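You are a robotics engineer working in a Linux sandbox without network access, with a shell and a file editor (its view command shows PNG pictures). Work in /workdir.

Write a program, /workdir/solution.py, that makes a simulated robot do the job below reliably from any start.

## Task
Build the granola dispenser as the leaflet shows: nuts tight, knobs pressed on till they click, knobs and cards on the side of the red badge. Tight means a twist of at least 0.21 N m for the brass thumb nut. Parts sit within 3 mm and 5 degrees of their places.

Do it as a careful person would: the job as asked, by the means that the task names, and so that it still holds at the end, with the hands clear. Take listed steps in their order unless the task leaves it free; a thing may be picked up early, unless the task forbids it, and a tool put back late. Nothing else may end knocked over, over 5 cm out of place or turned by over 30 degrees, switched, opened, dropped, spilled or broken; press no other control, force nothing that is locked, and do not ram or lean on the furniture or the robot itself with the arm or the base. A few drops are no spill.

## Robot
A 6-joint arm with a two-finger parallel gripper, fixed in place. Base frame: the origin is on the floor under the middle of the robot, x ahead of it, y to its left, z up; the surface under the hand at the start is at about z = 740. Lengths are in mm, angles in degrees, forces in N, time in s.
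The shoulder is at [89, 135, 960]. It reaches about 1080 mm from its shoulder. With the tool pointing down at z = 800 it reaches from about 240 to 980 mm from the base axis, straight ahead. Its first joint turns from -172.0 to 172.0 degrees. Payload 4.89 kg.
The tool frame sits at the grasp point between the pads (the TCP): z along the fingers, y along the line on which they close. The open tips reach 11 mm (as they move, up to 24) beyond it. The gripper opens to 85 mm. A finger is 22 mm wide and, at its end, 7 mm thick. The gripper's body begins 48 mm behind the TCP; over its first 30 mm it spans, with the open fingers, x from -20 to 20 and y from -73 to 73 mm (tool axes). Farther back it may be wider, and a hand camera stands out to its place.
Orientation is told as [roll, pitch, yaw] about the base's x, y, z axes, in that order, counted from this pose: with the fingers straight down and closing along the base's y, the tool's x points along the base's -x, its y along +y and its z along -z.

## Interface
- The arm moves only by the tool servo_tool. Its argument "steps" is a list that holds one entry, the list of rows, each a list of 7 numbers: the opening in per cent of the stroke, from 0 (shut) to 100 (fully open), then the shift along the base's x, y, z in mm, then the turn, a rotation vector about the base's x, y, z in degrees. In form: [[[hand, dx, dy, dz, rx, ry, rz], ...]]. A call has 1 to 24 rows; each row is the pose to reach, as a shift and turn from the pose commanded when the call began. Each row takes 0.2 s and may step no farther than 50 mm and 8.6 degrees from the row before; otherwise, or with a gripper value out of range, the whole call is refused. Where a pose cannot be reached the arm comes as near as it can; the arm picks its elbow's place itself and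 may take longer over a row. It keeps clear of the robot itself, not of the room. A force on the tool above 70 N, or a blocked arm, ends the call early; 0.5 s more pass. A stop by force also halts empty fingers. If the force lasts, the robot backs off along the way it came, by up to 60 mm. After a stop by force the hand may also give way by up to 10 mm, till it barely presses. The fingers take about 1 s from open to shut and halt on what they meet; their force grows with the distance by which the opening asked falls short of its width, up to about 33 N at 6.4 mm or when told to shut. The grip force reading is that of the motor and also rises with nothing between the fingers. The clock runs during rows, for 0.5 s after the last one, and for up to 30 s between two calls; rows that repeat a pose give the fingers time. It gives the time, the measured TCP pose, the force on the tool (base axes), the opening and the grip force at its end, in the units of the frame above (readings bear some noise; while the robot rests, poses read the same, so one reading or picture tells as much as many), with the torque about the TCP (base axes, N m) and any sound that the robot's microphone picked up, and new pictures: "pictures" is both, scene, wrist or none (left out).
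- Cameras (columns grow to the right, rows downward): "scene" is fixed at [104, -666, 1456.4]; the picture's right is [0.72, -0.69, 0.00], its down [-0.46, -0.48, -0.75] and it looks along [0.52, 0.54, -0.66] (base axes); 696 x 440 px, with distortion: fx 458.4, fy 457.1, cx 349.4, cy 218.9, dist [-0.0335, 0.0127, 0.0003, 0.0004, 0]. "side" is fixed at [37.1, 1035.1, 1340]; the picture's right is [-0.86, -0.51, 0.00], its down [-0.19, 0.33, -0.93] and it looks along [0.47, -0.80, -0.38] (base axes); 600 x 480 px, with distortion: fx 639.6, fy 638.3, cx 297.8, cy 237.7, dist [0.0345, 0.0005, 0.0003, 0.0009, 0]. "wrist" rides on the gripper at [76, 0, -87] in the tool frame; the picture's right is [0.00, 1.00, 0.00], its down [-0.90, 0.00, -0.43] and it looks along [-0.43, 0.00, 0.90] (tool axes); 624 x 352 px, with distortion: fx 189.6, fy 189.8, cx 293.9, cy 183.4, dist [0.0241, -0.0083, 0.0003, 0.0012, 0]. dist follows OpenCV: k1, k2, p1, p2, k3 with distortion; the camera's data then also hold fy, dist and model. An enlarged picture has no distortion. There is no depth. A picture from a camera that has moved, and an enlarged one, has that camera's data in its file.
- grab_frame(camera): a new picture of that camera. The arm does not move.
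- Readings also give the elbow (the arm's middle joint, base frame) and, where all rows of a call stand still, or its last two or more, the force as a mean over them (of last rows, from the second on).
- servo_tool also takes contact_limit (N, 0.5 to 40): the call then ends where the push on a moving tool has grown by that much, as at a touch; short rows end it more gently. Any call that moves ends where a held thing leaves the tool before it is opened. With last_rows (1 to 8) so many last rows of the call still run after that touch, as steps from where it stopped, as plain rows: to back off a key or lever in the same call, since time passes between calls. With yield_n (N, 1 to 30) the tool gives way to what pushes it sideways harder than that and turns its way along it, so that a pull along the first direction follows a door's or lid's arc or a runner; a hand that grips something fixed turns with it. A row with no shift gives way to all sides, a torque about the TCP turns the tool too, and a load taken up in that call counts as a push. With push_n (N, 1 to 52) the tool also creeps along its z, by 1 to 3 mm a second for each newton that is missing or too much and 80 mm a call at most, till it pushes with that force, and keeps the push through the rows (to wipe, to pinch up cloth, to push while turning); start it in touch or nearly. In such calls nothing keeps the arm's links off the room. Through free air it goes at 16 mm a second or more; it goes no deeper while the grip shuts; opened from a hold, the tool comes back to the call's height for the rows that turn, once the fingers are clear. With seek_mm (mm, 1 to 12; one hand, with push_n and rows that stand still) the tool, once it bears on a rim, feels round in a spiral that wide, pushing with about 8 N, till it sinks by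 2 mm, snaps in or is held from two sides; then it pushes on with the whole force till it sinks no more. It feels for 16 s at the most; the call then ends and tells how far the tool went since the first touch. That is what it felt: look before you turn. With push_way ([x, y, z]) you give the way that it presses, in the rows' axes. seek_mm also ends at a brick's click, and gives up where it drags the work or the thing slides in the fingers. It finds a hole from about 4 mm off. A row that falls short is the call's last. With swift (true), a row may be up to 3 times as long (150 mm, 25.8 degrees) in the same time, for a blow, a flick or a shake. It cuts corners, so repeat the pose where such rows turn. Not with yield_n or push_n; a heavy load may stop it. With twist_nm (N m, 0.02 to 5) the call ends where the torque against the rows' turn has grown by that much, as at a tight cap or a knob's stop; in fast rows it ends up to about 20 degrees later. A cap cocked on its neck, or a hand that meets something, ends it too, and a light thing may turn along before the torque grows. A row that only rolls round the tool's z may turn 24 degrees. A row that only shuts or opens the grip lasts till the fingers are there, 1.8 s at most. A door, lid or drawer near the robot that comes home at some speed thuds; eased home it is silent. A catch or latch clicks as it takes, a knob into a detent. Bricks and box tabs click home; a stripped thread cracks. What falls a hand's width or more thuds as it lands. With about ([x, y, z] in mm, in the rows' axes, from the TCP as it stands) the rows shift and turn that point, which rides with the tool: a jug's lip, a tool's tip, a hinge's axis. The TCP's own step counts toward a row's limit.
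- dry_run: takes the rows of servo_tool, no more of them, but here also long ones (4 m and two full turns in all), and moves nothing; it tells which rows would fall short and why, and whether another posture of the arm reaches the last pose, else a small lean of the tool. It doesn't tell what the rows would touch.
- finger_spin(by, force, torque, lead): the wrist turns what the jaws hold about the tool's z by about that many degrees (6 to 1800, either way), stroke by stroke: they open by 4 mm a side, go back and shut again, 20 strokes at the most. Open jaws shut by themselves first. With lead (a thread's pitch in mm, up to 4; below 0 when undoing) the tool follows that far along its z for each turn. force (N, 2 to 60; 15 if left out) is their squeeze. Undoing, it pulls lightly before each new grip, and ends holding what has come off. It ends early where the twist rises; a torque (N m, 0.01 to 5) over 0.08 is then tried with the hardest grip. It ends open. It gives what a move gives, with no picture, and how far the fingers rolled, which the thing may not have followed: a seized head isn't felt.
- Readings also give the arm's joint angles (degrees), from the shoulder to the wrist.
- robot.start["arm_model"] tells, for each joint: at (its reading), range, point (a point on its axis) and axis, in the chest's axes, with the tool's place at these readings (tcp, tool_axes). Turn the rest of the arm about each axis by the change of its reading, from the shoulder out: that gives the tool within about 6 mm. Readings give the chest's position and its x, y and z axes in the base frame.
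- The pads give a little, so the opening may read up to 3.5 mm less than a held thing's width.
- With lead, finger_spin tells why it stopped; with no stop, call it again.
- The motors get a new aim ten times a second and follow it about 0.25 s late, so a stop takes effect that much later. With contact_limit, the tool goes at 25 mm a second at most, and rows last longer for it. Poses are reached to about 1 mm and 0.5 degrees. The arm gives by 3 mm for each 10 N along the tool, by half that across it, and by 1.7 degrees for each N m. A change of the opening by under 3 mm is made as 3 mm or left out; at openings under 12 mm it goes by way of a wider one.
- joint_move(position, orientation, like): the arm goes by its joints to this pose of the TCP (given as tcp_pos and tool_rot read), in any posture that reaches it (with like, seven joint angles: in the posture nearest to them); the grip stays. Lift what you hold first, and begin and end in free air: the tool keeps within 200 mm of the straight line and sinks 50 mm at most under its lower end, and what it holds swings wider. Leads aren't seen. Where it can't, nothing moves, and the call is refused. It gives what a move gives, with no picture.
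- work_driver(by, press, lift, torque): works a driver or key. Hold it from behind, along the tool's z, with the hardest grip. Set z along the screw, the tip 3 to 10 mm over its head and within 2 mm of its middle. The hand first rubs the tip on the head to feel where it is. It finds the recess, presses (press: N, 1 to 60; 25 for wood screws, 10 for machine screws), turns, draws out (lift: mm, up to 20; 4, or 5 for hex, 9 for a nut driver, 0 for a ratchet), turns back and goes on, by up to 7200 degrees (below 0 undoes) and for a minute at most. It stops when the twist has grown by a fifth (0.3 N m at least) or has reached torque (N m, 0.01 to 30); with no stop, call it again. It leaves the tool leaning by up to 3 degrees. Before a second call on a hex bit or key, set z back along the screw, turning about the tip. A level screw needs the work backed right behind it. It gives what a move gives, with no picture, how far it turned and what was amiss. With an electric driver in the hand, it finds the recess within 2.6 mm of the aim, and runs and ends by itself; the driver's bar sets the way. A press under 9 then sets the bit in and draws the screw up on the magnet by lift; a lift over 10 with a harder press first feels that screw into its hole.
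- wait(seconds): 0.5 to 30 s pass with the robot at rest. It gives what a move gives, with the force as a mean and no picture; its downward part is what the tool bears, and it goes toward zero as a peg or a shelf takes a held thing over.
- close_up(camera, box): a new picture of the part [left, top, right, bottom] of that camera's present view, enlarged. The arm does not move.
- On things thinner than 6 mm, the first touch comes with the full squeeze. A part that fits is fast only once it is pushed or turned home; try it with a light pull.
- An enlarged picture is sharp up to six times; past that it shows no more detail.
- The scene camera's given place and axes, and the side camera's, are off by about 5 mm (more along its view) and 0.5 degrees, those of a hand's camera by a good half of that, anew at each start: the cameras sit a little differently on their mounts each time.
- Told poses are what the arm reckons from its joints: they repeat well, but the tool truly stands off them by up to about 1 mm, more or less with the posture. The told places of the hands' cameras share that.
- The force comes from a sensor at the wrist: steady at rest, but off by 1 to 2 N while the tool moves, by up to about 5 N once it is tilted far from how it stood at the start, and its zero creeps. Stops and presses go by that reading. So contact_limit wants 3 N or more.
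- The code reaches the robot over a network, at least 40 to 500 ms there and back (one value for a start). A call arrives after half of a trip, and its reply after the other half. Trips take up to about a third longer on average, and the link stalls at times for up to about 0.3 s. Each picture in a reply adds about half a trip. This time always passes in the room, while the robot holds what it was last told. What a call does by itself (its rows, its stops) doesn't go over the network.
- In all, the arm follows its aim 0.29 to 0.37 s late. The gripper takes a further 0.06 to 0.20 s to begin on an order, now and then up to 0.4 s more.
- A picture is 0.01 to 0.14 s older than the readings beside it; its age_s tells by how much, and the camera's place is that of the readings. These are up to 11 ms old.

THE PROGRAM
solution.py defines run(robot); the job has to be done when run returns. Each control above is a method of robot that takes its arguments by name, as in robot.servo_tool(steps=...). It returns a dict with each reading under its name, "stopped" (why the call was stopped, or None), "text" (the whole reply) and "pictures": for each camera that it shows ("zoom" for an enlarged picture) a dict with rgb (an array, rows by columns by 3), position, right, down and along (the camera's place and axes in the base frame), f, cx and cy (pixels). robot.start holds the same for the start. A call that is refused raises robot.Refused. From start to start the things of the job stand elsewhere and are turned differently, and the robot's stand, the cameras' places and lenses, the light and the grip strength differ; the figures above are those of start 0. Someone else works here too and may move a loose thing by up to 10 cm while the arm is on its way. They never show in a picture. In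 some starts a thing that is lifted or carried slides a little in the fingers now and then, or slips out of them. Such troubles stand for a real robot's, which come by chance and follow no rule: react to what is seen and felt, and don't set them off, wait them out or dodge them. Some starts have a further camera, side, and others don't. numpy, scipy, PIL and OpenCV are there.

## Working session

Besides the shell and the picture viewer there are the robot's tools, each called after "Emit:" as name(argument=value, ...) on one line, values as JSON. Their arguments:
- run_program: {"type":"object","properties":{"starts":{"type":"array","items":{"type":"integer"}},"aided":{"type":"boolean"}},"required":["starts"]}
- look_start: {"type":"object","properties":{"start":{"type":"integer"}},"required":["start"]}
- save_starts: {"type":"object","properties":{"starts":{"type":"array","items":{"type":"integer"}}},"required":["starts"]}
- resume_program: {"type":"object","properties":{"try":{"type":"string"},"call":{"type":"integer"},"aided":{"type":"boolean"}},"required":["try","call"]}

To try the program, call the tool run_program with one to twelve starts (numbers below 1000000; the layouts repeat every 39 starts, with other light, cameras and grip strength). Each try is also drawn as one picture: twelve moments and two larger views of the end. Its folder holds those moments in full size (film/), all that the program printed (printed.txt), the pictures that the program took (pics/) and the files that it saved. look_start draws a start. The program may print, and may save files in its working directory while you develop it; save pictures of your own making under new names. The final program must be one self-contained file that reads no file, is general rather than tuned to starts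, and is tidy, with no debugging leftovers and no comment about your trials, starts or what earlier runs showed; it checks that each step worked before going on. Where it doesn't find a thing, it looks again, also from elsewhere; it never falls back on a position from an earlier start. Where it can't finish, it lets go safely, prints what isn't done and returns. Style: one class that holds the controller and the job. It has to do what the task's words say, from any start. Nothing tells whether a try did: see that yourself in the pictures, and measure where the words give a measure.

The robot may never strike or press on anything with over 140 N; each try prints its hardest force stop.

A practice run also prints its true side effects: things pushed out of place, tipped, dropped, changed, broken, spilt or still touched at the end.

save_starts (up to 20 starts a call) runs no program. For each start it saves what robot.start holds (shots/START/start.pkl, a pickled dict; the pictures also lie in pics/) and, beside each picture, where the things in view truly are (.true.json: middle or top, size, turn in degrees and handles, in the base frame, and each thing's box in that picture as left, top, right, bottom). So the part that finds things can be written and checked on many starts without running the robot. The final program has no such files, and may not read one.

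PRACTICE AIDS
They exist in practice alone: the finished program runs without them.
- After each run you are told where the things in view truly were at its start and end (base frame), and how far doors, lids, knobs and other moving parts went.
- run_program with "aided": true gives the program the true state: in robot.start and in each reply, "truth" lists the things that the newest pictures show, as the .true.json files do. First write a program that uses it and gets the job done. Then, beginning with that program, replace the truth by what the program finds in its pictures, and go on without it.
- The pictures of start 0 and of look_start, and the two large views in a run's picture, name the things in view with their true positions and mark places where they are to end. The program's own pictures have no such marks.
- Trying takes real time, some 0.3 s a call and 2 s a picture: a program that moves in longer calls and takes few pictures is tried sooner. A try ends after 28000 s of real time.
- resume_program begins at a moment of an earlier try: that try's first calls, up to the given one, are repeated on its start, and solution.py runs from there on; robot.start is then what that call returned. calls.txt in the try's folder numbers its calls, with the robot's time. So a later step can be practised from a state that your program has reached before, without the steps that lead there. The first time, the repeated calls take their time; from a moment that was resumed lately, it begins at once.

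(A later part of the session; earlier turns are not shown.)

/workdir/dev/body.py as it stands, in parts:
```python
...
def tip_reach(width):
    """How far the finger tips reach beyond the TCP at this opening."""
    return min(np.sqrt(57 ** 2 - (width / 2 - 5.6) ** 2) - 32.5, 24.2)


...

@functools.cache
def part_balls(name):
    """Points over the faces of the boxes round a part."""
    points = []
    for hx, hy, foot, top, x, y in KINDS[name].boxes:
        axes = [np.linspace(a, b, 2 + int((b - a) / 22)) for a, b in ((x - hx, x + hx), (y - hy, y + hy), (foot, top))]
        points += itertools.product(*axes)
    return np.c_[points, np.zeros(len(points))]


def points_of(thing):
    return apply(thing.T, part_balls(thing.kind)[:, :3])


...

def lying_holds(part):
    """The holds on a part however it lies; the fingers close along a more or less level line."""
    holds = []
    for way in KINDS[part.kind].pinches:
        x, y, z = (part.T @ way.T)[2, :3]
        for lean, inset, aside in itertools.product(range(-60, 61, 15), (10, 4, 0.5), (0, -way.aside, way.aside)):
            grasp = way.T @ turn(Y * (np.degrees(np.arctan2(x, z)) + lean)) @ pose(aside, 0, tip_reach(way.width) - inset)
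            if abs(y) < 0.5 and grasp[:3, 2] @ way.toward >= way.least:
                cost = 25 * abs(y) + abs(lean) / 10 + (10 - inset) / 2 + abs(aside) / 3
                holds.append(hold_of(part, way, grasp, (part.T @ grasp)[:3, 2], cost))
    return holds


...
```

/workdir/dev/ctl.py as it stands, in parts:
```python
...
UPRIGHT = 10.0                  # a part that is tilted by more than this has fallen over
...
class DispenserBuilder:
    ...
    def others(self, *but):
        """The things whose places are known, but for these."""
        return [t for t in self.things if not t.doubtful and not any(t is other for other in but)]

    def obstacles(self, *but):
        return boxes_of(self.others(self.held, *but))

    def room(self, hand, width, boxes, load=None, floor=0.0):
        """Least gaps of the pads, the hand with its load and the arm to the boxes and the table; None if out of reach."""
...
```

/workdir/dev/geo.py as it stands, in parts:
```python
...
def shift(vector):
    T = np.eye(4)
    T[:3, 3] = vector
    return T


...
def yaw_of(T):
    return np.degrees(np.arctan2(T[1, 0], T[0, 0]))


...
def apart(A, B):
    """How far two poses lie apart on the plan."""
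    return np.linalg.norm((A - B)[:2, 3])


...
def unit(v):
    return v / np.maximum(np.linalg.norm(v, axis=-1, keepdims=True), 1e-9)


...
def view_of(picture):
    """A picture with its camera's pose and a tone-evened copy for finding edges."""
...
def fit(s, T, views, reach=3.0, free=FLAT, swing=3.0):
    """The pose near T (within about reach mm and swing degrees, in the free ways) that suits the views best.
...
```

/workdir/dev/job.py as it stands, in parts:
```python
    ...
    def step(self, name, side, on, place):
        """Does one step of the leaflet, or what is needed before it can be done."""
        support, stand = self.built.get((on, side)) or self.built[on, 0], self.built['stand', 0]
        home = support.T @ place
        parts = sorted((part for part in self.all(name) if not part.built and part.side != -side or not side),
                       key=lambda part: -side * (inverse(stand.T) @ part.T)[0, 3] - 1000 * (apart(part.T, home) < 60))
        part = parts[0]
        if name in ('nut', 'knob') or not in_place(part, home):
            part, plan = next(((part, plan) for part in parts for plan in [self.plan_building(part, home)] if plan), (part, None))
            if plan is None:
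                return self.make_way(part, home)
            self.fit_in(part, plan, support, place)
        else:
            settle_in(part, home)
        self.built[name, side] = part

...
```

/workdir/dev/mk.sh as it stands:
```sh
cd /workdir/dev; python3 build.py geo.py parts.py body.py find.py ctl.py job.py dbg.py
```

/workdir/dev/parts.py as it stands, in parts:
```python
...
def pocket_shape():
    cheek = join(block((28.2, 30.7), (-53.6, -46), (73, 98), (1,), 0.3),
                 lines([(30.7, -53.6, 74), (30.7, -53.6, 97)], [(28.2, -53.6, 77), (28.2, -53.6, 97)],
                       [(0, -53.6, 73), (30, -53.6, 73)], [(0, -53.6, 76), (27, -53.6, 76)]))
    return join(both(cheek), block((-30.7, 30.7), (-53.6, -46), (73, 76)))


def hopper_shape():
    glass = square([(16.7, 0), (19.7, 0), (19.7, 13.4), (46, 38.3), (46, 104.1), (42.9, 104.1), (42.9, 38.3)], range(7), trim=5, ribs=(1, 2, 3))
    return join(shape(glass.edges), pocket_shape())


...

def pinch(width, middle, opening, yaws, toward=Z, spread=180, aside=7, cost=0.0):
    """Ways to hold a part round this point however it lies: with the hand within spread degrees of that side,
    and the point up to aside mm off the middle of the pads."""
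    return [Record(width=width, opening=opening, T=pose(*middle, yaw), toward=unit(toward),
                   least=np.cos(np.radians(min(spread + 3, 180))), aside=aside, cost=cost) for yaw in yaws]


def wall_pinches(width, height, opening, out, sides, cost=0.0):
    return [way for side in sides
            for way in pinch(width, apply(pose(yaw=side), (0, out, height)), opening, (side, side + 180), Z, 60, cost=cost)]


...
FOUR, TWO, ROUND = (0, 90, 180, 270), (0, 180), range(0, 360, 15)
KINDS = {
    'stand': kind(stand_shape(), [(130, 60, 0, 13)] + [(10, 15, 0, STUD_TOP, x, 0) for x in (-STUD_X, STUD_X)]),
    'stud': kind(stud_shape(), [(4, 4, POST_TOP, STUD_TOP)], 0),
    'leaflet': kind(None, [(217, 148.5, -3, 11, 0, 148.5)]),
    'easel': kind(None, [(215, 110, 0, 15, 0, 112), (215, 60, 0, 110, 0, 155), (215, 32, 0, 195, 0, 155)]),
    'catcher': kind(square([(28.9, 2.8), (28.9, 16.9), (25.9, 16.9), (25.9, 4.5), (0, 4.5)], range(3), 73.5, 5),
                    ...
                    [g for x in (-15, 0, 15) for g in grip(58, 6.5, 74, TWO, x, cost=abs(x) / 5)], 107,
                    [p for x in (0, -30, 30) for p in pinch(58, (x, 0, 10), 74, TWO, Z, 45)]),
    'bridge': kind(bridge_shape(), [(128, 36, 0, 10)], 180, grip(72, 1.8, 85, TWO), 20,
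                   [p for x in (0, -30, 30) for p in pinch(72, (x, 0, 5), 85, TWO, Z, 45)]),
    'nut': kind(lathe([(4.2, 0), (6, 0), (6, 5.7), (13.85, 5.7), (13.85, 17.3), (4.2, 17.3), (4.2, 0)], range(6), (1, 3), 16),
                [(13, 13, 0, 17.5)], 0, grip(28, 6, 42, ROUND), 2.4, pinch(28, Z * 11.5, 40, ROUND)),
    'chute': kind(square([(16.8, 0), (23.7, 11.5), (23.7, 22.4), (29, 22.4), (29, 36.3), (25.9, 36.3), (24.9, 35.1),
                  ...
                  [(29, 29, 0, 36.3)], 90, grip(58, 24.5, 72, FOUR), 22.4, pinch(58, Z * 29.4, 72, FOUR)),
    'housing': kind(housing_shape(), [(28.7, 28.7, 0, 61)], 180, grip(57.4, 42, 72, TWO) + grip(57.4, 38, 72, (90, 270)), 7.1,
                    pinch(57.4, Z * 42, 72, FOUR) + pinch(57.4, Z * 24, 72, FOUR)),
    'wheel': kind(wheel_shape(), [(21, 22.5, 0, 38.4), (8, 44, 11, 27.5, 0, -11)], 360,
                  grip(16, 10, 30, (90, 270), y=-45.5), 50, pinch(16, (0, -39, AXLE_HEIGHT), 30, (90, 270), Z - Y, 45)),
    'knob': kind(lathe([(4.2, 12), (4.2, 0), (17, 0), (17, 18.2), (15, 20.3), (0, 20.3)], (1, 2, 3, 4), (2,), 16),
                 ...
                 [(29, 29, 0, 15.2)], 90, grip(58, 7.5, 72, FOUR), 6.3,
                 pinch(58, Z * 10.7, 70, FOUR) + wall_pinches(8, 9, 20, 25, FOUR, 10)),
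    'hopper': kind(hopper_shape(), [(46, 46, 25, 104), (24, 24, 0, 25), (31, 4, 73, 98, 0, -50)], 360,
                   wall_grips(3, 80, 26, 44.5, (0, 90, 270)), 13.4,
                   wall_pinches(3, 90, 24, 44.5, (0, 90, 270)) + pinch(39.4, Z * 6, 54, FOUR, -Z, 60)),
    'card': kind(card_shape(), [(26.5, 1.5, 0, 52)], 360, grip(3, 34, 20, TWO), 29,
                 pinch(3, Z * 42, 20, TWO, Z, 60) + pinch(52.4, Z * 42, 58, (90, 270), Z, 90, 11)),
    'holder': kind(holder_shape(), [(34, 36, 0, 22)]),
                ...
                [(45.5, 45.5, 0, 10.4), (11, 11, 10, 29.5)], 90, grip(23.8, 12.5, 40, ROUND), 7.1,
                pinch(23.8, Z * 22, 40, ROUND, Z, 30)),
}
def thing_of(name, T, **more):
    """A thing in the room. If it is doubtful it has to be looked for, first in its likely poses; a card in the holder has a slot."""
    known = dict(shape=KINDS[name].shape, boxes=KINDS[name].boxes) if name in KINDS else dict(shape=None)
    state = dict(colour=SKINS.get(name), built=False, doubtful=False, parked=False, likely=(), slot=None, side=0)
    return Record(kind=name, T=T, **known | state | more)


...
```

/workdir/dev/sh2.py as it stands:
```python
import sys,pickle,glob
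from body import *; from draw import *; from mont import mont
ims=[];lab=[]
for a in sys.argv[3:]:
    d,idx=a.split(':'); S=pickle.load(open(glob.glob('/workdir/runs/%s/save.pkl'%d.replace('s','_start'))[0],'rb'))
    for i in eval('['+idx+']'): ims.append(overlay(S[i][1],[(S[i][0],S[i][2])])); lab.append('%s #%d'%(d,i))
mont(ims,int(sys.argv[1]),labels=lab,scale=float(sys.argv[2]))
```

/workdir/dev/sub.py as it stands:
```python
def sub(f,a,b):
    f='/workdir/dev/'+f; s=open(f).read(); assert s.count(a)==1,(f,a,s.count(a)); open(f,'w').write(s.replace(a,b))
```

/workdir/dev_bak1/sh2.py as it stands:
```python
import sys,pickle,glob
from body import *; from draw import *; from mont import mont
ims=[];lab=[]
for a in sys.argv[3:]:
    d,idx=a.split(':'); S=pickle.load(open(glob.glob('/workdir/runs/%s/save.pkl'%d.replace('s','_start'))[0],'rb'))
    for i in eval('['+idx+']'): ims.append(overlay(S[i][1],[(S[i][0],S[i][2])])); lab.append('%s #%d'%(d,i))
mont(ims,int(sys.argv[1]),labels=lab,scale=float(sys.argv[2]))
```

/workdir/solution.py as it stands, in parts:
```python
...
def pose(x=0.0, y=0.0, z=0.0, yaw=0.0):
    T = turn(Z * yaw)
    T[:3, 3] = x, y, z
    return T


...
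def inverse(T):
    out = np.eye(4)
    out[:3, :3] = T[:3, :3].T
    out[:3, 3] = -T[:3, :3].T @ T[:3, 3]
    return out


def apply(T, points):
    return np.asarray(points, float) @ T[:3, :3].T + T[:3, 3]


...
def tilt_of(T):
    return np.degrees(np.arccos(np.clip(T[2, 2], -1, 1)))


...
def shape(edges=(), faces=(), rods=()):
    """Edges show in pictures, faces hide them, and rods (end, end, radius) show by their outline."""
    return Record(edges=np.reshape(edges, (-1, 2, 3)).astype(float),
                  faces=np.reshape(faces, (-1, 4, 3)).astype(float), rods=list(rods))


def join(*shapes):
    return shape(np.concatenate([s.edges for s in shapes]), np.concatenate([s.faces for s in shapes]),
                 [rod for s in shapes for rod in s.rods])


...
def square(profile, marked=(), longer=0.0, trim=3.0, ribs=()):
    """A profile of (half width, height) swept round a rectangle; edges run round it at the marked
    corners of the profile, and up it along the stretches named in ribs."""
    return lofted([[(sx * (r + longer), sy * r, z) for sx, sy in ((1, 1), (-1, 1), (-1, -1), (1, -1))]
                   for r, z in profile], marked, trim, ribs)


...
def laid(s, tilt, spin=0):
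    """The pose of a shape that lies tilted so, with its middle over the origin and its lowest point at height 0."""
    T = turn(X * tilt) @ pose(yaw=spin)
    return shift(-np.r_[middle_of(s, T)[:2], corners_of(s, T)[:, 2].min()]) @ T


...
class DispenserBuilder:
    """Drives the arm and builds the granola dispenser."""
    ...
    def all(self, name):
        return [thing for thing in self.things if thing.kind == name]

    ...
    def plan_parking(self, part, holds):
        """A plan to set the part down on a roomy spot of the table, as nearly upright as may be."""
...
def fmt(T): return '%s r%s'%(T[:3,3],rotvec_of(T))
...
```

View /tmp/a.png

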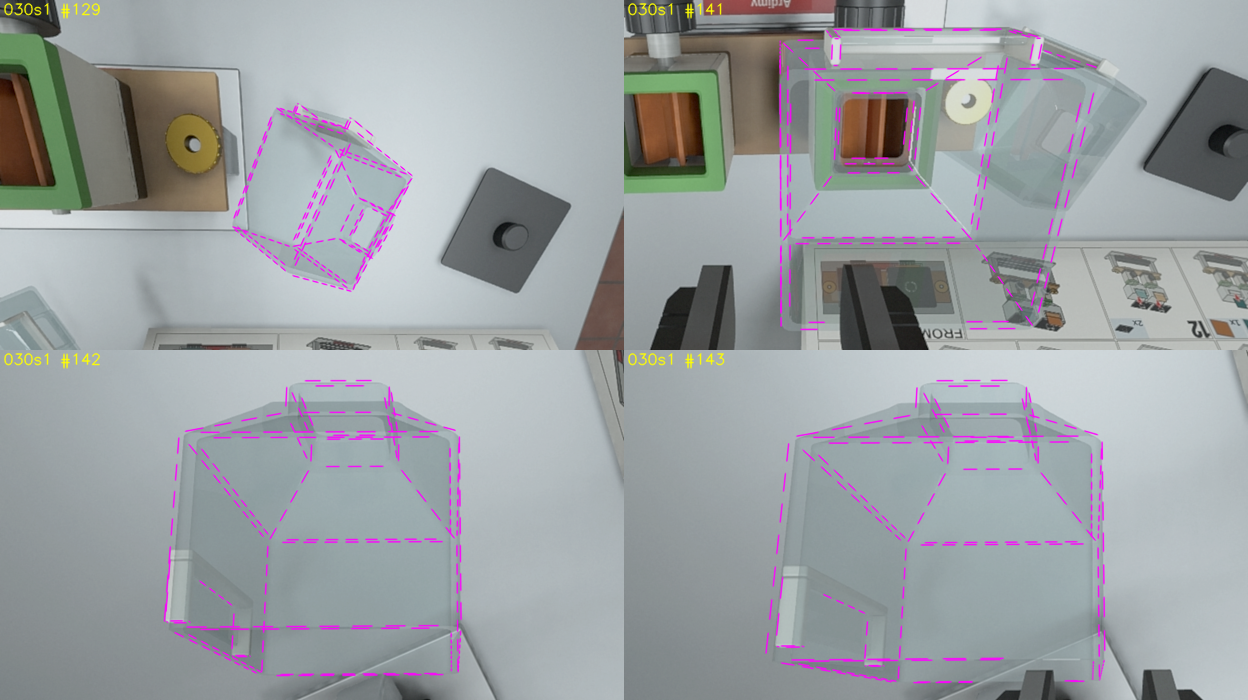

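```bash
cd /workdir/dev && cat geo.py
```

```text
import functools
import itertools
from types import SimpleNamespace as Record

import cv2
import numpy as np
from scipy.spatial.transform import Rotation

X, Y, Z = np.eye(3)


# ---------------------------------------------------------------- poses (4 x 4, mm and degrees)

def pose(x=0.0, y=0.0, z=0.0, yaw=0.0):
    T = turn(Z * yaw)
    T[:3, 3] = x, y, z
    return T


def turn(rotvec, about=(0.0, 0.0, 0.0)):
    T = np.eye(4)
    T[:3, :3] = Rotation.from_rotvec(np.radians(rotvec)).as_matrix()
    T[:3, 3] = about - T[:3, :3] @ about
    return T


def shift(vector):
    T = np.eye(4)
    T[:3, 3] = vector
    return T


def inverse(T):
    out = np.eye(4)
    out[:3, :3] = T[:3, :3].T
    out[:3, 3] = -T[:3, :3].T @ T[:3, 3]
    return out


def apply(T, points):
    return np.asarray(points, float) @ T[:3, :3].T + T[:3, 3]


def rotvec_of(T):
    return np.degrees(Rotation.from_matrix(T[:3, :3]).as_rotvec())


def yaw_of(T):
    return np.degrees(np.arctan2(T[1, 0], T[0, 0]))


def tilt_of(T):
    return np.degrees(np.arccos(np.clip(T[2, 2], -1, 1)))


def apart(A, B):
    """How far two poses lie apart on the plan."""
    return np.linalg.norm((A - B)[:2, 3])


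def wrap(angle, period=360.0):
    return (angle + period / 2) % period - period / 2


def unit(v):
    return v / np.maximum(np.linalg.norm(v, axis=-1, keepdims=True), 1e-9)


def twisted(T, twist):
    """T moved by a small shift (mm) and turn (degrees) along its own axes."""
    return T @ shift(twist[:3]) @ turn(twist[3:])


# ---------------------------------------------------------------- shapes: edges, faces and rods

def shape(edges=(), faces=(), rods=()):
    """Edges show in pictures, faces hide them, and rods (end, end, radius) show by their outline."""
    return Record(edges=np.reshape(edges, (-1, 2, 3)).astype(float),
                  faces=np.reshape(faces, (-1, 4, 3)).astype(float), rods=list(rods))


def join(*shapes):
    return shape(np.concatenate([s.edges for s in shapes]), np.concatenate([s.faces for s in shapes]),
                 [rod for s in shapes for rod in s.rods])


def placed(s, T):
    return shape(apply(T, s.edges), apply(T, s.faces), [(apply(T, a), apply(T, b), r) for a, b, r in s.rods])


def both(s):
    """A shape and its mirror image in x."""
    return join(s, placed(s, np.diag([-1.0, 1, 1, 1])))


def lofted(rings, marked, trim=0.0, ribs=()):
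    rings = np.array(rings, float)
    after = np.roll(rings, -1, axis=1)
    inward = unit(after - rings) * trim
    edges = [np.stack([rings + inward, after - inward], 2)[list(marked)], np.stack([rings[:-1], rings[1:]], 2)[list(ribs)]]
    return shape(np.concatenate(edges), np.stack([rings[:-1], after[:-1], after[1:], rings[1:]], 2))


def square(profile, marked=(), longer=0.0, trim=3.0, ribs=()):
    """A profile of (half width, height) swept round a rectangle; edges run round it at the marked
    corners of the profile, and up it along the stretches named in ribs."""
    return lofted([[(sx * (r + longer), sy * r, z) for sx, sy in ((1, 1), (-1, 1), (-1, -1), (1, -1))]
                   for r, z in profile], marked, trim, ribs)


def lathe(profile, marked=(), outlined=(), sides=20):
    """A profile of (radius, height) swept round z; outlined names its straight stretches."""
    a = np.arange(sides) * 2 * np.pi / sides
    grow = 1 + (np.pi / sides) ** 2 / 3
    s = lofted([np.stack([r * grow * np.cos(a), r * grow * np.sin(a), z + 0 * a], 1) for r, z in profile], marked)
    s.faces[..., :2] *= 0.98
    s.rods = [(Z * profile[i][1], Z * profile[i + 1][1], profile[i][0]) for i in outlined]
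    return s


def block(xs, ys, zs, marked=(), trim=1.0):
    """A box; marked may hold 0 for the edges of its foot and 1 for those of its top."""
    rings = [[(xs[0], ys[0], z), (xs[1], ys[0], z), (xs[1], ys[1], z), (xs[0], ys[1], z)] for z in zs]
    return join(lofted(rings, marked, trim), shape(faces=rings))


def lines(*edges):
    return shape(edges)


def corners_of(s, T=np.eye(4)):
    return apply(T, np.vstack([s.edges.reshape(-1, 3), s.faces.reshape(-1, 3)]))


def middle_of(s, T=np.eye(4)):
    corners = corners_of(s, T)
    return (corners.min(0) + corners.max(0)) / 2


def laid(s, tilt, spin=0):
    """The pose of a shape that lies tilted so, with its middle over the origin and its lowest point at height 0."""
    T = turn(X * tilt) @ pose(yaw=spin)
    return shift(-np.r_[middle_of(s, T)[:2], corners_of(s, T)[:, 2].min()]) @ T


def skin_of(s, count=120):
    """Points spread evenly over the shape's faces."""
    areas = np.cumsum(np.linalg.norm(np.cross(s.faces[:, 2] - s.faces[:, 0], s.faces[:, 3] - s.faces[:, 1]), axis=1))
    a, b, c, d = s.faces[np.searchsorted(areas, (np.arange(count) + 0.5) / count * areas[-1])].transpose(1, 0, 2)
    u, v = (0.15 + 0.7 * (np.arange(count)[:, None] * step % 1) for step in (0.618, 0.414))
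    return (a + (b - a) * u) * (1 - v) + (d + (c - d) * u) * v


def hidden(points, eye, faces):
    """Which points have a face between them and the eye."""
    if not len(faces) or not len(points):
        return np.zeros(len(points), bool)
    rays = eye - points
    length = np.linalg.norm(rays, axis=1, keepdims=True)
    rays = rays / length
    normal = unit(np.cross(faces[:, 2] - faces[:, 0], faces[:, 3] - faces[:, 1]))
    slope = rays @ normal.T
    depth = ((faces[:, 0] * normal).sum(1) - points @ normal.T) / np.where(abs(slope) < 1e-6, 1e-6, slope)
    hit = (depth > 0.5) & (depth < length) & (abs(slope) > 1e-3)
    for i in range(4):
        inward = np.cross(normal, faces[:, (i + 1) % 4] - faces[:, i])
        hit &= points @ inward.T + depth * (rays @ inward.T) >= (faces[:, i] * inward).sum(1) - 1e-6
    return hit.any(1)


def visible_pieces(s, eye, blockers=None, length=10.0):
    """The shape's edges and outlines, cut into short pieces, that the eye (in its frame) can see."""
    edges = list(s.edges)
    for a, b, r in s.rods:
        axis = unit(b - a)
        toward = eye - a - axis * ((eye - a) @ axis)
        near = r / max(np.linalg.norm(toward), 1.01 * r)
        for side in (-1, 1):
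            out = r * (unit(toward) * near + side * np.cross(axis, unit(toward)) * np.sqrt(1 - near ** 2))
            edges.append(np.array([a + out + axis * 0.7, b + out - axis * 0.7]))
    pieces = []
    for a, b in edges:
        cuts = np.linspace(a, b, max(1, round(np.linalg.norm(b - a) / length)) + 1)
        pieces.append(np.stack([cuts[:-1], cuts[1:]], 1))
    pieces = np.concatenate(pieces)
    faces = s.faces if blockers is None else np.concatenate([s.faces, blockers])
    probes = pieces[:, :1] + (pieces[:, 1:] - pieces[:, :1]) * np.array([0.15, 0.85])[:, None]
    return pieces[~hidden(probes.reshape(-1, 3), eye, faces).reshape(-1, 2).any(1)]


# ---------------------------------------------------------------- pictures

def view_of(picture):
    """A picture with its camera's pose and a tone-evened copy for finding edges."""
    told = np.eye(4)
    u, _, vt = np.linalg.svd(np.stack([picture['right'], picture['down'], picture['along']], 1))
    told[:3, :3], told[:3, 3] = u @ vt, picture['position']
    tone = cv2.GaussianBlur(16 * np.sqrt(picture['rgb'].astype(np.float32) + 6), (0, 0), 0.7)
    return Record(rgb=picture['rgb'], tone=tone, told=told, T=told, size=picture['rgb'].shape[1::-1],
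                  f=np.array([picture['f'], picture.get('fy', picture['f'])]),
                  c=np.array([picture['cx'], picture['cy']]), dist=picture.get('dist'),
                  blockers=np.zeros((0, 4, 3)), taken=None)


def project(view, points):
    """Pixels of points; those behind the camera or far off its axis get pixels outside the picture."""
    local = apply(inverse(view.T), points)
    xy = local[..., :2] / np.maximum(local[..., 2:], 1e-3)
    if view.dist is not None:
        k1, k2, p1, p2 = view.dist[:4]
        x, y = xy[..., 0], xy[..., 1]
        r2 = np.minimum(x * x + y * y, 4.5)
        k = 1 + k1 * r2 + k2 * r2 * r2
        xy = np.stack([x * k + 2 * p1 * np.clip(x * y, -3, 3) + p2 * (r2 + 2 * np.minimum(x * x, 4.5)),
                       y * k + 2 * p2 * np.clip(x * y, -3, 3) + p1 * (r2 + 2 * np.minimum(y * y, 4.5))], -1)
    return np.clip(xy * view.f + view.c, -1e4, 1e4)


def inside(view, pixels, border=2):
    return ((pixels >= border) & (pixels <= np.array(view.size) - 1 - border)).all(-1)


def sample(image, pixels):
    grid = np.asarray(pixels, np.float32).reshape(len(pixels), -1, 2)
    found = cv2.remap(image, grid, None, cv2.INTER_LINEAR, borderMode=cv2.BORDER_REPLICATE)
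    return found.reshape(pixels.shape[:-1] + image.shape[2:])


# ---------------------------------------------------------------- fitting a shape to pictures

def edge_evidence(s, T, view, reach, length=10.0):
    """For each visible piece of edge: where the picture shows edges across it, within reach (mm)."""
    back = inverse(T)
    pieces = apply(T, visible_pieces(s, apply(back, view.T[:3, 3]), apply(back, view.blockers), length))
    ends = project(view, pieces)
    span = np.linalg.norm(ends[:, 1] - ends[:, 0], axis=1)
    keep = inside(view, ends).all(1) & (span > 1.5)
    if view.taken is not None and len(ends):
        keep &= sample(view.taken, ends.mean(1)) == 0
    pieces, ends, span = pieces[keep], ends[keep], span[keep]
    if not len(pieces):
        return None
    middle = pieces.mean(1)
    across = unit(ends[:, 1] - ends[:, 0]) @ np.array([[0, 1], [-1, 0]])
    here = project(view, middle)
    gain = np.stack([((project(view, middle + 0.1 * e) - here) * across).sum(1) / 0.1 for e in (X, Y, Z)], 1)
    scale = np.linalg.norm(gain, axis=1)
    half = int(np.ceil(reach * np.median(scale) / 0.5)) + 4
    steps = np.arange(-half, half + 1) * 0.5
    count = int(np.clip(np.median(span) / 1.5, 4, 14))
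    along = ends[:, :1] + (ends[:, 1:] - ends[:, :1]) * ((np.arange(count) + 0.5) / count)[:, None]
    profile = sample(view.tone, along[:, :, None] + across[:, None, None] * steps[:, None]).mean(1)
    change = profile[:, 2:] - profile[:, :-2]
    grey = change.mean(2, keepdims=True)
    slope = np.sqrt(grey[..., 0] ** 2 + 3 * ((change - grey) ** 2).mean(2))
    before, at, after = slope[:, :-2], slope[:, 1:-1], slope[:, 2:]
    peak = np.where((at >= before) & (at > after), at, 0)
    place = steps[2:-2] + 0.25 * (before - after) / np.minimum(before - 2 * at + after, -1e-6)
    best = np.argsort(-peak, axis=1)[:, :int(4 + reach)]
    peak, place = np.take_along_axis(peak, best, 1), np.take_along_axis(place, best, 1)
    floor = 0.8 + 3 * np.percentile(slope, 25)
    strength = peak ** 2 / (peak ** 2 + floor ** 2 + 0.04 * peak[:, :1] ** 2)
    return Record(points=middle, normal=gain / scale[:, None], offset=np.where(peak > 0, place, 0) / scale[:, None],
                  strength=strength, weight=np.minimum(np.linalg.norm(pieces[:, 1] - pieces[:, 0], axis=1) / 8, 1) ** 0.5,
                  pixel=1 / scale)


def twist_rates(evidence, T):
    """How far each piece moves across itself for each mm and degree of a twist of the frame T."""
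    normal = evidence.normal @ T[:3, :3]
    return np.hstack([normal, np.radians(np.cross(apply(inverse(T), evidence.points), normal))])


def stacked(found):
    width = max(e.offset.shape[1] for e in found)
    wide = {key: np.vstack([np.pad(getattr(e, key), ((0, 0), (0, width - e.offset.shape[1]))) for e in found])
            for key in ('offset', 'strength')}
    return Record(**wide, **{key: np.concatenate([getattr(e, key) for e in found])
                             for key in ('points', 'normal', 'weight', 'pixel')})


def agreement(evidence, moved, blur):
    """How well each piece, moved across itself so far, lies on an edge, and that edge's offset."""
    width = np.hypot(blur, 0.6 * evidence.pixel)[:, None]
    match = evidence.strength * np.exp(-0.5 * ((evidence.offset - moved[..., None]) / width) ** 2)
    best = match.argmax(-1)
    return match.max(-1), evidence.offset[np.arange(len(width)), best]


def settle(evidence, rates, start, spread, blurs):
    """Weighted least squares on the nearest edges; spread is the expected size of each unknown."""
    x = np.array(start, float)
    for blur in blurs:
        for _ in range(4):
            match, offset = agreement(evidence, rates @ x, blur)
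            w = match * evidence.weight / (0.3 ** 2 + evidence.pixel ** 2)
            x = np.linalg.solve((rates.T * w) @ rates + np.diag(1 / np.square(spread)), (rates.T * w) @ offset)
    return x, np.average(agreement(evidence, rates @ x, 0.35)[0], weights=evidence.weight)


FLAT = (0, 1, 5)


def fit(s, T, views, reach=3.0, free=FLAT, swing=3.0):
    """The pose near T (within about reach mm and swing degrees, in the free ways) that suits the views best.

    Returns the pose and the share of the visible edges that the pictures bear out."""
    free, score = list(free), 0.0
    radius = np.linalg.norm(s.edges[..., :2], axis=-1).max()
    while True:
        limits = np.array([reach] * 3 + [swing] * 3)[free]
        scope = reach + (np.radians(swing) * radius * 0.7 if max(free) > 2 else 0)
        found = [e for e in (edge_evidence(s, T, v, 1.2 * scope + 0.5) for v in views) if e]
        if sum(len(e.points) for e in found) < 4:
            return T, 0.0
        evidence = stacked(found)
        rates = twist_rates(evidence, T)[:, free]
        last = reach <= 1.0
        count = {1: 81, 2: 13, 3: 7}.get(len(free), 5)
        blur = max(0.4, scope / max(5, count - 2))
        if last or len(free) > 4:
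            x, score = settle(evidence, rates, 0 * limits, limits * 3, (blur * 1.5, blur, 0.3 if last else blur / 2))
        else:
            grid = np.array(list(itertools.product(np.linspace(-1, 1, count), repeat=len(free)))) * limits
            totals = agreement(evidence, grid @ rates.T, blur)[0] @ evidence.weight
            x, score = max((settle(evidence, rates, grid[i], limits * 3, (blur, blur / 2, 0.3))
                            for i in np.argsort(-totals)[:6]), key=lambda result: result[1])
        twist = np.zeros(6)
        twist[free] = x
        T = twisted(T, twist)
        if last:
            return T, score
        reach, swing = (1.0, min(swing, np.degrees(1 / radius))) if reach <= 4 else (reach / 3, swing / 2.5)


def fit_lying(s, T, views, reach=3.0, free=FLAT, swing=3.0):
    """As fit, but in level axes through the shape's middle."""
    frame = shift(middle_of(s, T))
    moved, score = fit(placed(s, inverse(frame) @ T), frame, views, reach, free, swing)
    return moved @ inverse(frame) @ T, score


def proof(s, T, views):
    """How much of the shape's edge the views bear out in this pose, less a part of what they don't."""
    found = [e for e in (edge_evidence(s, T, view, 1.5) for view in views) if e]
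    return sum((agreement(e, np.zeros(len(e.points)), 0.35)[0] - 0.3) @ e.weight for e in found) / len(views)


def calibration(s, T, views):
    """Fits the shape's pose and the camera's place on the hand together; returns both."""
    correction = np.eye(4)
    for reach, blurs in ((9, (4, 3, 2)), (6, (3, 2, 1)), (3, (1, 0.6, 0.4)), (1.5, (0.5, 0.3)), (1.5, (0.4, 0.3))):
        for view in views:
            view.T = view.told @ correction
        found = [(e, view) for view in views for e in [edge_evidence(s, T, view, reach)] if e]
        rates = np.vstack([np.hstack([twist_rates(e, T), -twist_rates(e, view.T)]) for e, view in found])
        x, _ = settle(stacked([e for e, _ in found]), rates, np.zeros(12), (10, 10, 10, 1, 1, 5, 5, 5, 5, 1, 1, 1), blurs)
        T, correction = twisted(T, x[:6]), twisted(correction, x[6:])
    return T, correction
```

```bash
cd /workdir/dev && python3 - <<'E'
from sub import sub
sub('parts.py','''def hopper_shape():
    glass = square([(16.7, 0), (19.7, 0), (19.7, 13.4), (46, 38.3), (46, 104.1), (42.9, 104.1), (42.9, 38.3)], range(7), trim=5, ribs=(1, 2, 3))
    return join(shape(glass.edges), pocket_shape())
''','''def hopper_shape(clear=True):
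    """The hopper; if clear, its walls hide nothing."""
    glass = square([(16.7, 0), (19.7, 0), (19.7, 13.4), (46, 38.3), (46, 104.1), (42.9, 104.1), (42.9, 38.3)], range(7), trim=5, ribs=(1, 2, 3))
    return join(shape(glass.edges) if clear else glass, pocket_shape())
''')
sub('parts.py','''def wall_pinches(width, height, opening, out, sides, cost=0.0):
    return [way for side in sides
            for way in pinch(width, apply(pose(yaw=side), (0, out, height)), opening, (side, side + 180), Z, 60, cost=cost)]
''','''def wall_pinches(width, height, opening, out, sides, along=(0,), cost=0.0):
    return [way for side in sides for x in along
            for way in pinch(width, apply(pose(yaw=side), (x, out, height)), opening, (side, side + 180), Z, 75, cost=cost + abs(x) / 10)]
''')
sub('parts.py',"wall_pinches(8, 9, 20, 25, FOUR, 10)","wall_pinches(8, 9, 20, 25, FOUR, cost=10)")
sub('parts.py',"wall_pinches(3, 90, 24, 44.5, (0, 90, 270)) +","wall_pinches(3, 92, 24, 44.5, (0, 90, 270), (0, -22, 22)) +")
sub('body.py','''def points_of(thing):''','''@functools.cache
def surface_of(name):
    """Points close together all over a part."""
    grids = []
    for a, b, c, d in (hopper_shape(clear=False) if name == 'hopper' else KINDS[name].shape).faces:
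        along, across = (2 + int(np.linalg.norm(corner - a) / 5) for corner in (b, d))
        grids.append(np.linspace(np.linspace(a, b, along), np.linspace(d, c, along), across).reshape(-1, 3))
    return np.vstack(grids)


def points_of(thing):''')
sub('body.py','''def lying_holds(part):''','''def fingers_fit(name, way, grasp):
    """Whether the hand can come straight to this hold and shut without meeting the rest of the part."""
    x, y, z = apply(inverse(grasp), surface_of(name)).T
    behind = z + tip_reach(way.width) + 2
    fingers = (abs(x) < 15) & (abs(y) > way.width / 2 + 1.5) & (abs(y) < way.opening / 2 + 10 + 0.6 * behind) & (behind > 0)
    return not (fingers | (abs(x) < 24) & (z > 40)).any()


def lying_holds(part):''')
sub('body.py',"if abs(y) < 0.5 and grasp[:3, 2] @ way.toward >= way.least:","if abs(y) < 0.5 and grasp[:3, 2] @ way.toward >= way.least and fingers_fit(part.kind, way, grasp):")
E
sh mk.sh; cat > load.py <<'E'
import sys,time; sys.path.insert(0,'/workdir')
import solution
from solution import *
def load(p):
    _,d=pickle.load(open('/workdir/runs/'+p,'rb')); j=DispenserBuilder.__new__(DispenserBuilder); vars(j).update(d); return j
E
cat > t20.py <<'E'
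from load import *
j=load('030_start1/ck_hopper1.pkl'); h=[t for t in j.all('hopper') if not t.built][0]
t=time.time(); H=lying_holds(h); print(len(H),time.time()-t)
t=time.time(); p=j.plan_parking(h,H); print(time.time()-t)
print(p and (fmt(p.way.T),fmt(p.grasp),tilt_of(h.T@p.grasp),tilt_of(p.goal@p.grasp),tilt_of(p.goal),p.total,p.cost))
for n in KINDS:
    if KINDS[n].pinches:
        o=[]
        for tilt in (0,45,90,135,180):
            o.append(len(lying_holds(thing_of(n,laid(KINDS[n].shape,tilt,90 if n=='wheel' else 0)))))
        print(n,o,len(surface_of(n)))
E
OMP_NUM_THREADS=1 python3 t20.py
```

```text
190 0.07044768333435059
0.15425729751586914
None
catcher [378, 0, 0, 0, 0] 2038
bridge [378, 0, 0, 0, 0] 1914
nut [1944, 891, 567, 810, 1926] 752
chute [324, 162, 162, 162, 324] 1428
housing [648, 324, 324, 324, 648] 3732
wheel [70, 0, 0, 0, 0] 1800
knob [1944, 891, 567, 810, 1926] 784
seal [492, 222, 186, 162, 324] 988
hopper [858, 416, 172, 48, 128] 3384
card [324, 144, 90, 36, 0] 384
lid [576, 228, 21, 0, 0] 2092
```

```bash
cd /workdir/dev && cat > t20.py <<'E'
from load import *
j=load('030_start1/ck_hopper1.pkl'); h=[t for t in j.all('hopper') if not t.built][0]
H=lying_holds(h); boxes=j.obstacles(h); R=[]
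for hold in H:
    pick=h.T@hold.grasp
    rooms=[j.room(shift(hold.come*d)@pick,hold.way.opening,boxes) for d in (0,30,60,hold.hover)]
    if any(r is None for r in rooms): continue
    R.append((np.min(rooms),np.min(rooms,0),hold))
for m,r,hold in sorted(R,key=lambda r:-r[0])[:8]: print(r,hold.way.T[:3,3],round(yaw_of(hold.way.T)),'world',round(tilt_of(h.T@hold.grasp)),'part',round(tilt_of(hold.grasp)),(h.T@hold.grasp)[:3,3])
print([(t.kind,t.T[:2,3].round()) for t in j.others(h) if apart(t.T,h.T)<200 and not t.built])
E
OMP_NUM_THREADS=1 python3 t20.py
```

```text
[23.59 -6.42 -3.68] [ 0.  44.5 92. ] 0 world 0 part 54 [860.8   52.27 822.85]
[23.26 -6.42  5.82] [ 0.  44.5 92. ] 0 world 0 part 54 [860.79  52.28 832.35]
[23.41 -6.42  2.32] [ 0.  44.5 92. ] 0 world 0 part 54 [860.79  52.27 828.85]
[ 17.72 -11.72 -12.06] [22.  44.5 92. ] 0 world 0 part 54 [858.35  47.   814.46]
[ 16.78 -12.82  -3.68] [ 0.  44.5 92. ] 0 world 0 part 54 [857.84  45.93 822.85]
[ 16.31 -12.82   1.38] [ 0.  44.5 92. ] 0 world 0 part 54 [857.84  45.93 832.35]
[ 16.52 -12.82   1.38] [ 0.  44.5 92. ] 0 world 0 part 54 [857.84  45.93 828.85]
[ 10.96 -18.12 -11.94] [22.  44.5 92. ] 0 world 0 part 54 [855.4   40.66 814.46]
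[('lid', array([856., 269.])), ('easel', array([940., 130.])), ('leaflet', array([952., 130.]))]
```

```bash
cd /workdir/dev && python3 - <<'E'
from sub import sub
sub('parts.py','''def pinch(width, middle, opening, yaws, toward=Z, spread=180, aside=7, cost=0.0):
    """Ways to hold a part round this point however it lies: with the hand within spread degrees of that side,
    and the point up to aside mm off the middle of the pads."""
    return [Record(width=width, opening=opening, T=pose(*middle, yaw), toward=unit(toward),
                   least=np.cos(np.radians(min(spread + 3, 180))), aside=aside, cost=cost) for yaw in yaws]
''','''def pinch(width, middle, opening, yaws, aside=7, cost=0.0):
    """Ways to hold a part round this point however it lies, with the point up to aside mm off the middle of the pads."""
    return [Record(width=width, opening=opening, T=pose(*middle, yaw), aside=aside, cost=cost) for yaw in yaws]
''')
sub('parts.py',"(side, side + 180), Z, 75, cost","(side, side + 180), cost")
sub('parts.py',"74, TWO, Z, 45)","74, TWO)")
sub('parts.py',"85, TWO, Z, 45)","85, TWO)")
sub('parts.py',"(90, 270), Z - Y, 45)","(90, 270))")
sub('parts.py',"54, FOUR, -Z, 60)","54, FOUR, 10)")
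sub('parts.py',"20, TWO, Z, 60) + pinch(52.4, Z * 42, 58, (90, 270), Z, 90, 11)","20, TWO) + pinch(52.4, Z * 42, 58, (90, 270), 11)")
sub('parts.py',"40, ROUND, Z, 30)","40, ROUND)")
sub('body.py',"if abs(y) < 0.5 and grasp[:3, 2] @ way.toward >= way.least and fingers_fit","if abs(y) < 0.5 and fingers_fit")
sub('job.py','''                       key=lambda part: -side * (inverse(stand.T) @ part.T)[0, 3] - 1000 * (apart(part.T, home) < 60))
        part = parts[0]
''','''                       key=lambda part: -side * (inverse(stand.T) @ part.T)[0, 3])
        parts = [part for part in parts if part.likely or tilt_of(part.T) > UPRIGHT] or parts
        part = parts[0]
''')
E
sh mk.sh; sed 's/  */ /g' /workdir/runs/030_start7/log.txt | awk '$1>=560 && $1<=700 || $1>=836' | grep -v 'in hand\|stop touch\|grasp off' | cut -c1-130 | awk '/short/{n++; if(n>9)next} /TAKE/{n=0} {print}' | head -120 | sed 's/ measure//; s/moved //'
```

```text
 562 hopper [-0.02 -0.39 0. ] r[0. 0. 0.] 0.61 #136
 565 grip 2.7 20.6 [0.4 0.2 0.2]
 566 hopper [-0.37 0.08 0. ] r[ 0. 0. -0.44] 0.64 #137
 571 seal [-0.33 0.09 0. ] r[ 0. 0. -0.18] 0.78 #142
 576 short [-0.37 0.42 0.49] [0.49 0.71 1.6 ]
 580 hopper [0.04 0.59 0. ] r[ 0. 0. -0.02] 0.53 #146
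 580 checkpoint card -1
 580 TAKE card [ 545.63 -403.58 744.87] r[ -0. -0. -109.89] lean 0 -> 0 to tilt 0 [746.94 1.7 ] cost 2.7 width 3 t 1662.7
 582 holder [0.6 1.41 0. ] r[0. 0. 0.49] 0.82 #147
 585 holder [0.74 0.03 0. ] r[0. 0. 0.1] 0.8 #148
 588 grip 2.7 19.9 [ 1.1 0.7 -0.4]
 589 card [-0. 0.74 0. ] r[0. 0. 0.] 0.84 #149
 593 hopper [-0.08 0.74 0. ] r[ 0. 0. -0.25] 0.5 #151
 598 short [ 0.05 -0.05 0.7 ] [0.6 0.01 0.6 ]
 602 card [ 0.1 -0.72 0. ] r[ 0. 0. -0.37] 0.9 #152
 602 checkpoint card 1
 602 TAKE card [ 587.98 -420.09 744.87] r[ -0. -0. -109.31] lean 0 -> 0 to tilt 0 [ 750.22 -100.25] cost 2.6 width 3 t 1716.2
 604 holder [-1.25 0.09 0. ] r[0. 0. 0.08] 0.86 #153
 607 holder [0.55 0.01 0. ] r[ 0. 0. -0.08] 0.83 #154
 610 grip 2.7 20.4 [0.9 0.2 0.3]
 611 card [-0. 0.81 0. ] r[0. 0. 0.] 0.8 #155
 615 hopper [ 0.72 -0.58 0. ] r[0. 0. 0.18] 0.49 #157
 620 short [0.13 0.44 0.6 ] [-0.1 0.1 0.4]
 624 card [ 0.43 -0.17 0. ] r[ 0. 0. -0.5] 0.89 #158
 624 checkpoint lid -1
 624 TAKE lid [825.21 348.12 739.87] r[ 0. 0. 14.98] lean 0 -> 0 to tilt 0 [795.98 1.48] cost 0.2 width 23.8 t 1768.5
 627 lid [-1.38 -0.4 0. ] r[ 0. 0. -0.17] 0.91 #159
 630 lid [-0.02 0.06 0. ] r[0. 0. 0.05] 0.83 #160
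 633 grip 24.2 24.6 [0.7 0.4 0. ]
 634 lid [-0.09 0.64 0. ] r[0. 0. 0.05] 0.84 #161
 639 hopper [-0.85 -0.49 0. ] r[ 0. 0. -0.05] 0.44 #166
 644 short [0.65 0.21 7.48] [-0.09 -0.5 1.3 ]
 647 short [1.17 0.15 7.28] [-0.59 -0.81 1.4 ]
 650 short [0.66 1.15 7.08] [ 0.2 -0.4 1.7]
 653 short [-0.04 0.77 7.28] [-1.6 -0.22 0.8 ]
 655 short [-0.84 0.66 7.18] [-0.6 0.29 0.6 ]
 658 short [-0.33 -0.34 7.08] [-0.99 -0.71 0.9 ]
 660 short [-1.82 -0.45 7.28] [-0.8 -0.31 0.8 ]
 663 short [-0.5 -1.74 7.18] [-0.31 0.6 1.1 ]
 666 short [ 0.79 -0.73 6.98] [-0.1 -0.2 2. ]
 670 hopper [ 0.35 -0.04 0. ] r[0. 0. 0.11] 0.45 #173
 836 TROUBLE the lid does not go in
 845 TAKE lid [695.73 220.09 739.87] r[ 0. 0. -0.2] lean 0 -> 0 to tilt 0 [798.59 2.59] cost 0.4 width 23.8 t 2155.6
 847 lid [-0.62 -0.08 0. ] r[0. 0. 3.9] 0.9 #221
 850 lid [-0.13 0.03 0. ] r[0. 0. 0.09] 0.9 #222
 853 grip 24.2 24.9 [ 0.5 0.4 -0.4]
 854 lid [-0.34 0.86 0. ] r[0. 0. 0.1] 0.81 #223
 859 hopper [0.37 0.02 0. ] r[0. 0. 0.1] 0.46 #226
 864 short [-0.17 0.45 4.36] [-1.3 0.9 1.3]
 866 short [-0.17 0.45 4.36] [-0.7 0.6 1.8]
 869 short [ 1.23 -0.35 4.66] [-0.4 0.4 1. ]
 872 short [0.4 0.75 4.46] [-0.1 0.4 1.2]
 875 short [-1. 1.04 4.26] [ 0.4 0.4 -0.1]
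 878 short [-1.5 -0.16 4.16] [ 0.1 -0.2 0.9]
 881 short [-0.9 -0.95 4.26] [-0.5 -0.1 0.5]
 884 short [ 0.4 -1.15 4.36] [-0.3 -1.1 0.7]
 888 hopper [ 0.05 -0.11 0. ] r[0. 0. 0.64] 0.45 #229
 893 short [-0.06 0.05 4.69] [ 0.1 -0.1 1.7]
 915 hopper [ 0.35 -2.84 0. ] r[ 0. 0. -0.06] 0.48 #232
 924 lid [0.48 0.41 0. ] r[0. 0. 0.36] 0.81 #234
 924 checkpoint lid 1
 924 TAKE lid [ 771.03 -425.77 739.87] r[ 0. 0. 43.6] lean 0 -> 0 to tilt 0 [ 797.92 -101.63] cost 0.5 width 23.8 t 2294.4
 926 lid [-0.27 0.08 0. ] r[0. 0. 0.01] 0.91 #235
 929 lid [-0.18 -0.43 0. ] r[0. 0. 0.01] 0.87 #236
 932 grip 23.8 24.4 [0.3 0. 0.2]
 933 lid [ 0.44 -0.27 0. ] r[0. 0. 0.11] 0.84 #237
 937 hopper [-1.13 -0.1 0. ] r[ 0. 0. -0.15] 0.46 #240
 942 short [ 0.15 -0.2 0.7 ] [-0.31 0.4 1. ]
 946 lid [-0.24 0.55 0. ] r[0. 0. 0.06] 0.85 #242
```

```bash
cd /workdir/dev && python3 sh2.py 2 1 030s7:151,166,226,232
```

```text
(no output)
```

View /tmp/a.png

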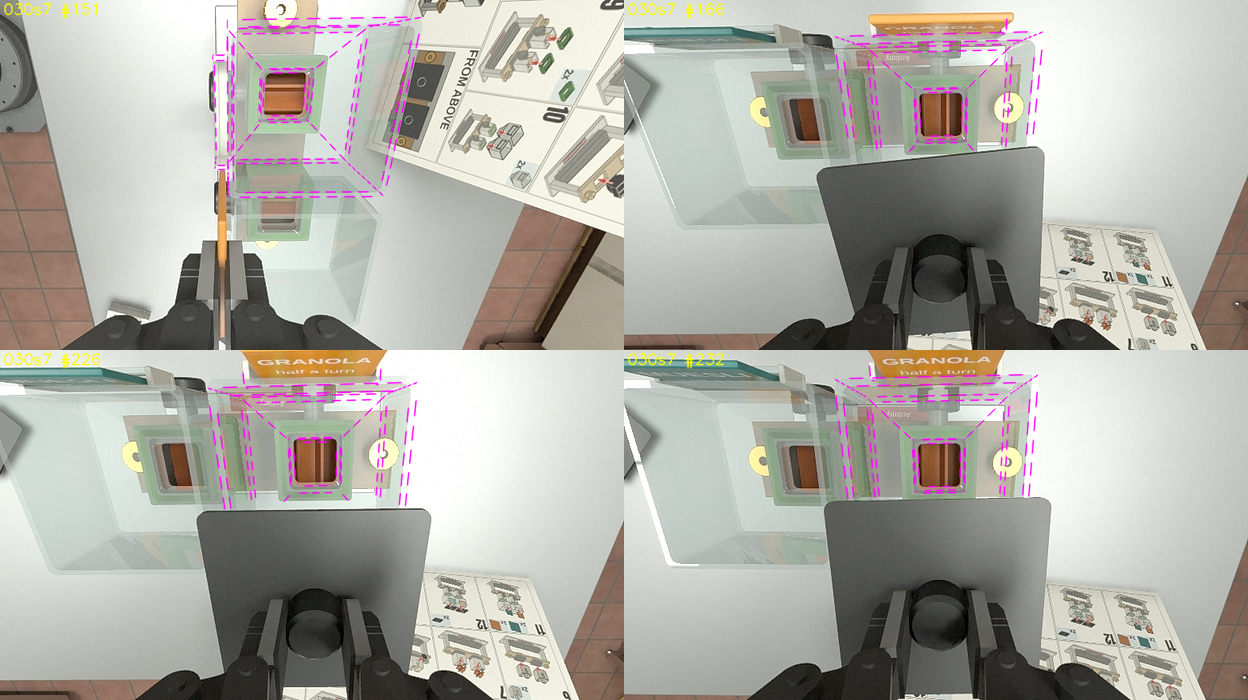

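```bash
cd /workdir/dev && sed 's/  */ /g' /workdir/runs/030_start7/log.txt | awk '$1>=633 && $1<=644 || $1>=853 && $1<=864 || $1>=893 && $1<=924' | grep -v 'stop touch' | cut -c1-130; cat > t21.py <<'E'
from load import *
S=pickle.load(open('/workdir/runs/030_start7/save.pkl','rb'))
for i in (162,165,168,224,228):
    s,v,T=S[i]; v.tone=view_of(dict(rgb=v.rgb,right=X,down=Y,along=Z,position=X,f=1,cx=0,cy=0)).tone
    for free,reach,sw in (((0,1,2,4,5),3,8),((0,1,5),3,8),((0,1,2,3,4,5),2,3)):
        T2,sc=fit(s,T,[v],reach,free,sw); print(i,free,fmt(inverse(T)@T2),round(sc,2))
E
python3 t21.py
```

```text
 633 grip 24.2 24.6 [0.7 0.4 0. ]
 634 measure lid moved [-0.09 0.64 0. ] r[0. 0. 0.05] 0.84 #161
 634 grasp off plan [ 0.09 -0.88 -0.02] r[ 0.19 0.21 -0.36]
 634 in hand [-0.04 0. 0.09] r[ 0. 0.01 -0. ] 0.84 #162
 639 in hand [-0.62 0.08 -2.28] r[-0. 0.26 -0. ] 0.51 #163
 639 in hand [-0.59 0. -2.35] r[-0. 0.2 -0. ] 0.52 #164
 639 in hand [-0.04 0.07 0.08] r[-0. 0.05 -0. ] 0.51 #165
 639 measure hopper moved [-0.85 -0.49 0. ] r[ 0. 0. -0.05] 0.44 #166
 642 in hand [ 1.04 -0.09 -1.24] r[ 0. -0.45 0. ] 0.49 #167
 642 in hand [ 0.97 0. -1.14] r[ 0. -0.43 0. ] 0.48 #168
 642 in hand [ 0.1 -0.09 -0.14] r[-0. -0.05 0. ] 0.49 #169
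 644 short [0.65 0.21 7.48] [-0.09 -0.5 1.3 ]
 853 grip 24.2 24.9 [ 0.5 0.4 -0.4]
 854 measure lid moved [-0.34 0.86 0. ] r[0. 0. 0.1] 0.81 #223
 854 grasp off plan [-0.03 -0.87 0.38] r[ 0.06 -0.36 -0.18]
 854 in hand [-0.13 0.01 0.25] r[-0. 0.07 0. ] 0.82 #224
 859 in hand [ 0.15 -0.06 -0.28] r[-0. 0.05 0. ] 0.83 #225
 859 measure hopper moved [0.37 0.02 0. ] r[0. 0. 0.1] 0.46 #226
 862 in hand [-0.02 0.04 0.14] r[ 0. -0.09 -0. ] 0.83 #227
 864 short [-0.17 0.45 4.36] [-1.3 0.9 1.3]
 893 short [-0.06 0.05 4.69] [ 0.1 -0.1 1.7]
 896 short [ 1.04 -0.06 4.59] [-0.1 -0.5 0.9]
 899 short [0.65 0.44 4.29] [ 0.2 -0. 1.6]
 902 short [-0.84 0.97 4.09] [0.41 0.9 0.9 ]
 905 short [-1.42 -0.53 3.99] [0.4 0.1 1. ]
 908 short [-0.26 -0.94 4.39] [0.81 0.69 0.9 ]
 911 short [ 0.34 -1.45 4.3 ] [-0.6 0.21 1.2 ]
 915 in hand [-0.59 -0.06 0.22] r[ 0. -4.98 -0. ] 0.85 #231
 915 measure hopper moved [ 0.35 -2.84 0. ] r[ 0. 0. -0.06] 0.48 #232
 918 in hand [ 0.13 0.04 -0.02] r[-0. -0.02 -0. ] 0.84 #233
 920 short [ 0.29 -0.2 0.74] [-0.5 0.5 0.7]
 924 measure lid moved [0.48 0.41 0. ] r[0. 0. 0.36] 0.81 #234
 924 checkpoint lid 1
 924 TAKE lid [ 771.03 -425.77 739.87] r[ 0. 0. 43.6] lean 0 -> 0 to tilt 0 [ 797.92 -101.63] cost 0.5 width 23.8 t 2294.4
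162 (0, 1, 2, 4, 5) [-0.01 -0.   -0.01] r[ 0.    0.03 -0.01] 0.83
162 (0, 1, 5) [-0. -0. -0.] r[-0. -0. -0.] 0.84
162 (0, 1, 2, 3, 4, 5) [ 0.   -0.02 -0.  ] r[-0.12 -0.01 -0.04] 0.84
165 (0, 1, 2, 4, 5) [ 0.78 -0.16 -0.71] r[-0.01 -0.24  4.95] 0.82
165 (0, 1, 5) [ 0.27 -0.2   0.  ] r[0.   0.   4.55] 0.77
165 (0, 1, 2, 3, 4, 5) [ 0.78 -0.19 -0.7 ] r[-0.25 -0.25  4.88] 0.82
168 (0, 1, 2, 4, 5) [-0.39 -0.1   0.56] r[-0.    0.17  4.96] 0.83
168 (0, 1, 5) [-0.09 -0.08  0.  ] r[0.   0.   4.98] 0.79
168 (0, 1, 2, 3, 4, 5) [-0.39 -0.13  0.57] r[-0.16  0.17  4.92] 0.83
224 (0, 1, 2, 4, 5) [-0.01  0.01  0.01] r[-0.    0.01  0.04] 0.82
224 (0, 1, 5) [-0.01 -0.    0.  ] r[0.   0.   0.04] 0.82
224 (0, 1, 2, 3, 4, 5) [-0.01 -0.02  0.  ] r[-0.13  0.02 -0.  ] 0.82
228 (0, 1, 2, 4, 5) [-0.04  0.02  0.05] r[-0.   -0.03  0.11] 0.8
228 (0, 1, 5) [-0.03  0.01 -0.  ] r[0.  0.  0.1] 0.81
228 (0, 1, 2, 3, 4, 5) [-0.04 -0.03  0.05] r[-0.29 -0.03  0.02] 0.81
```

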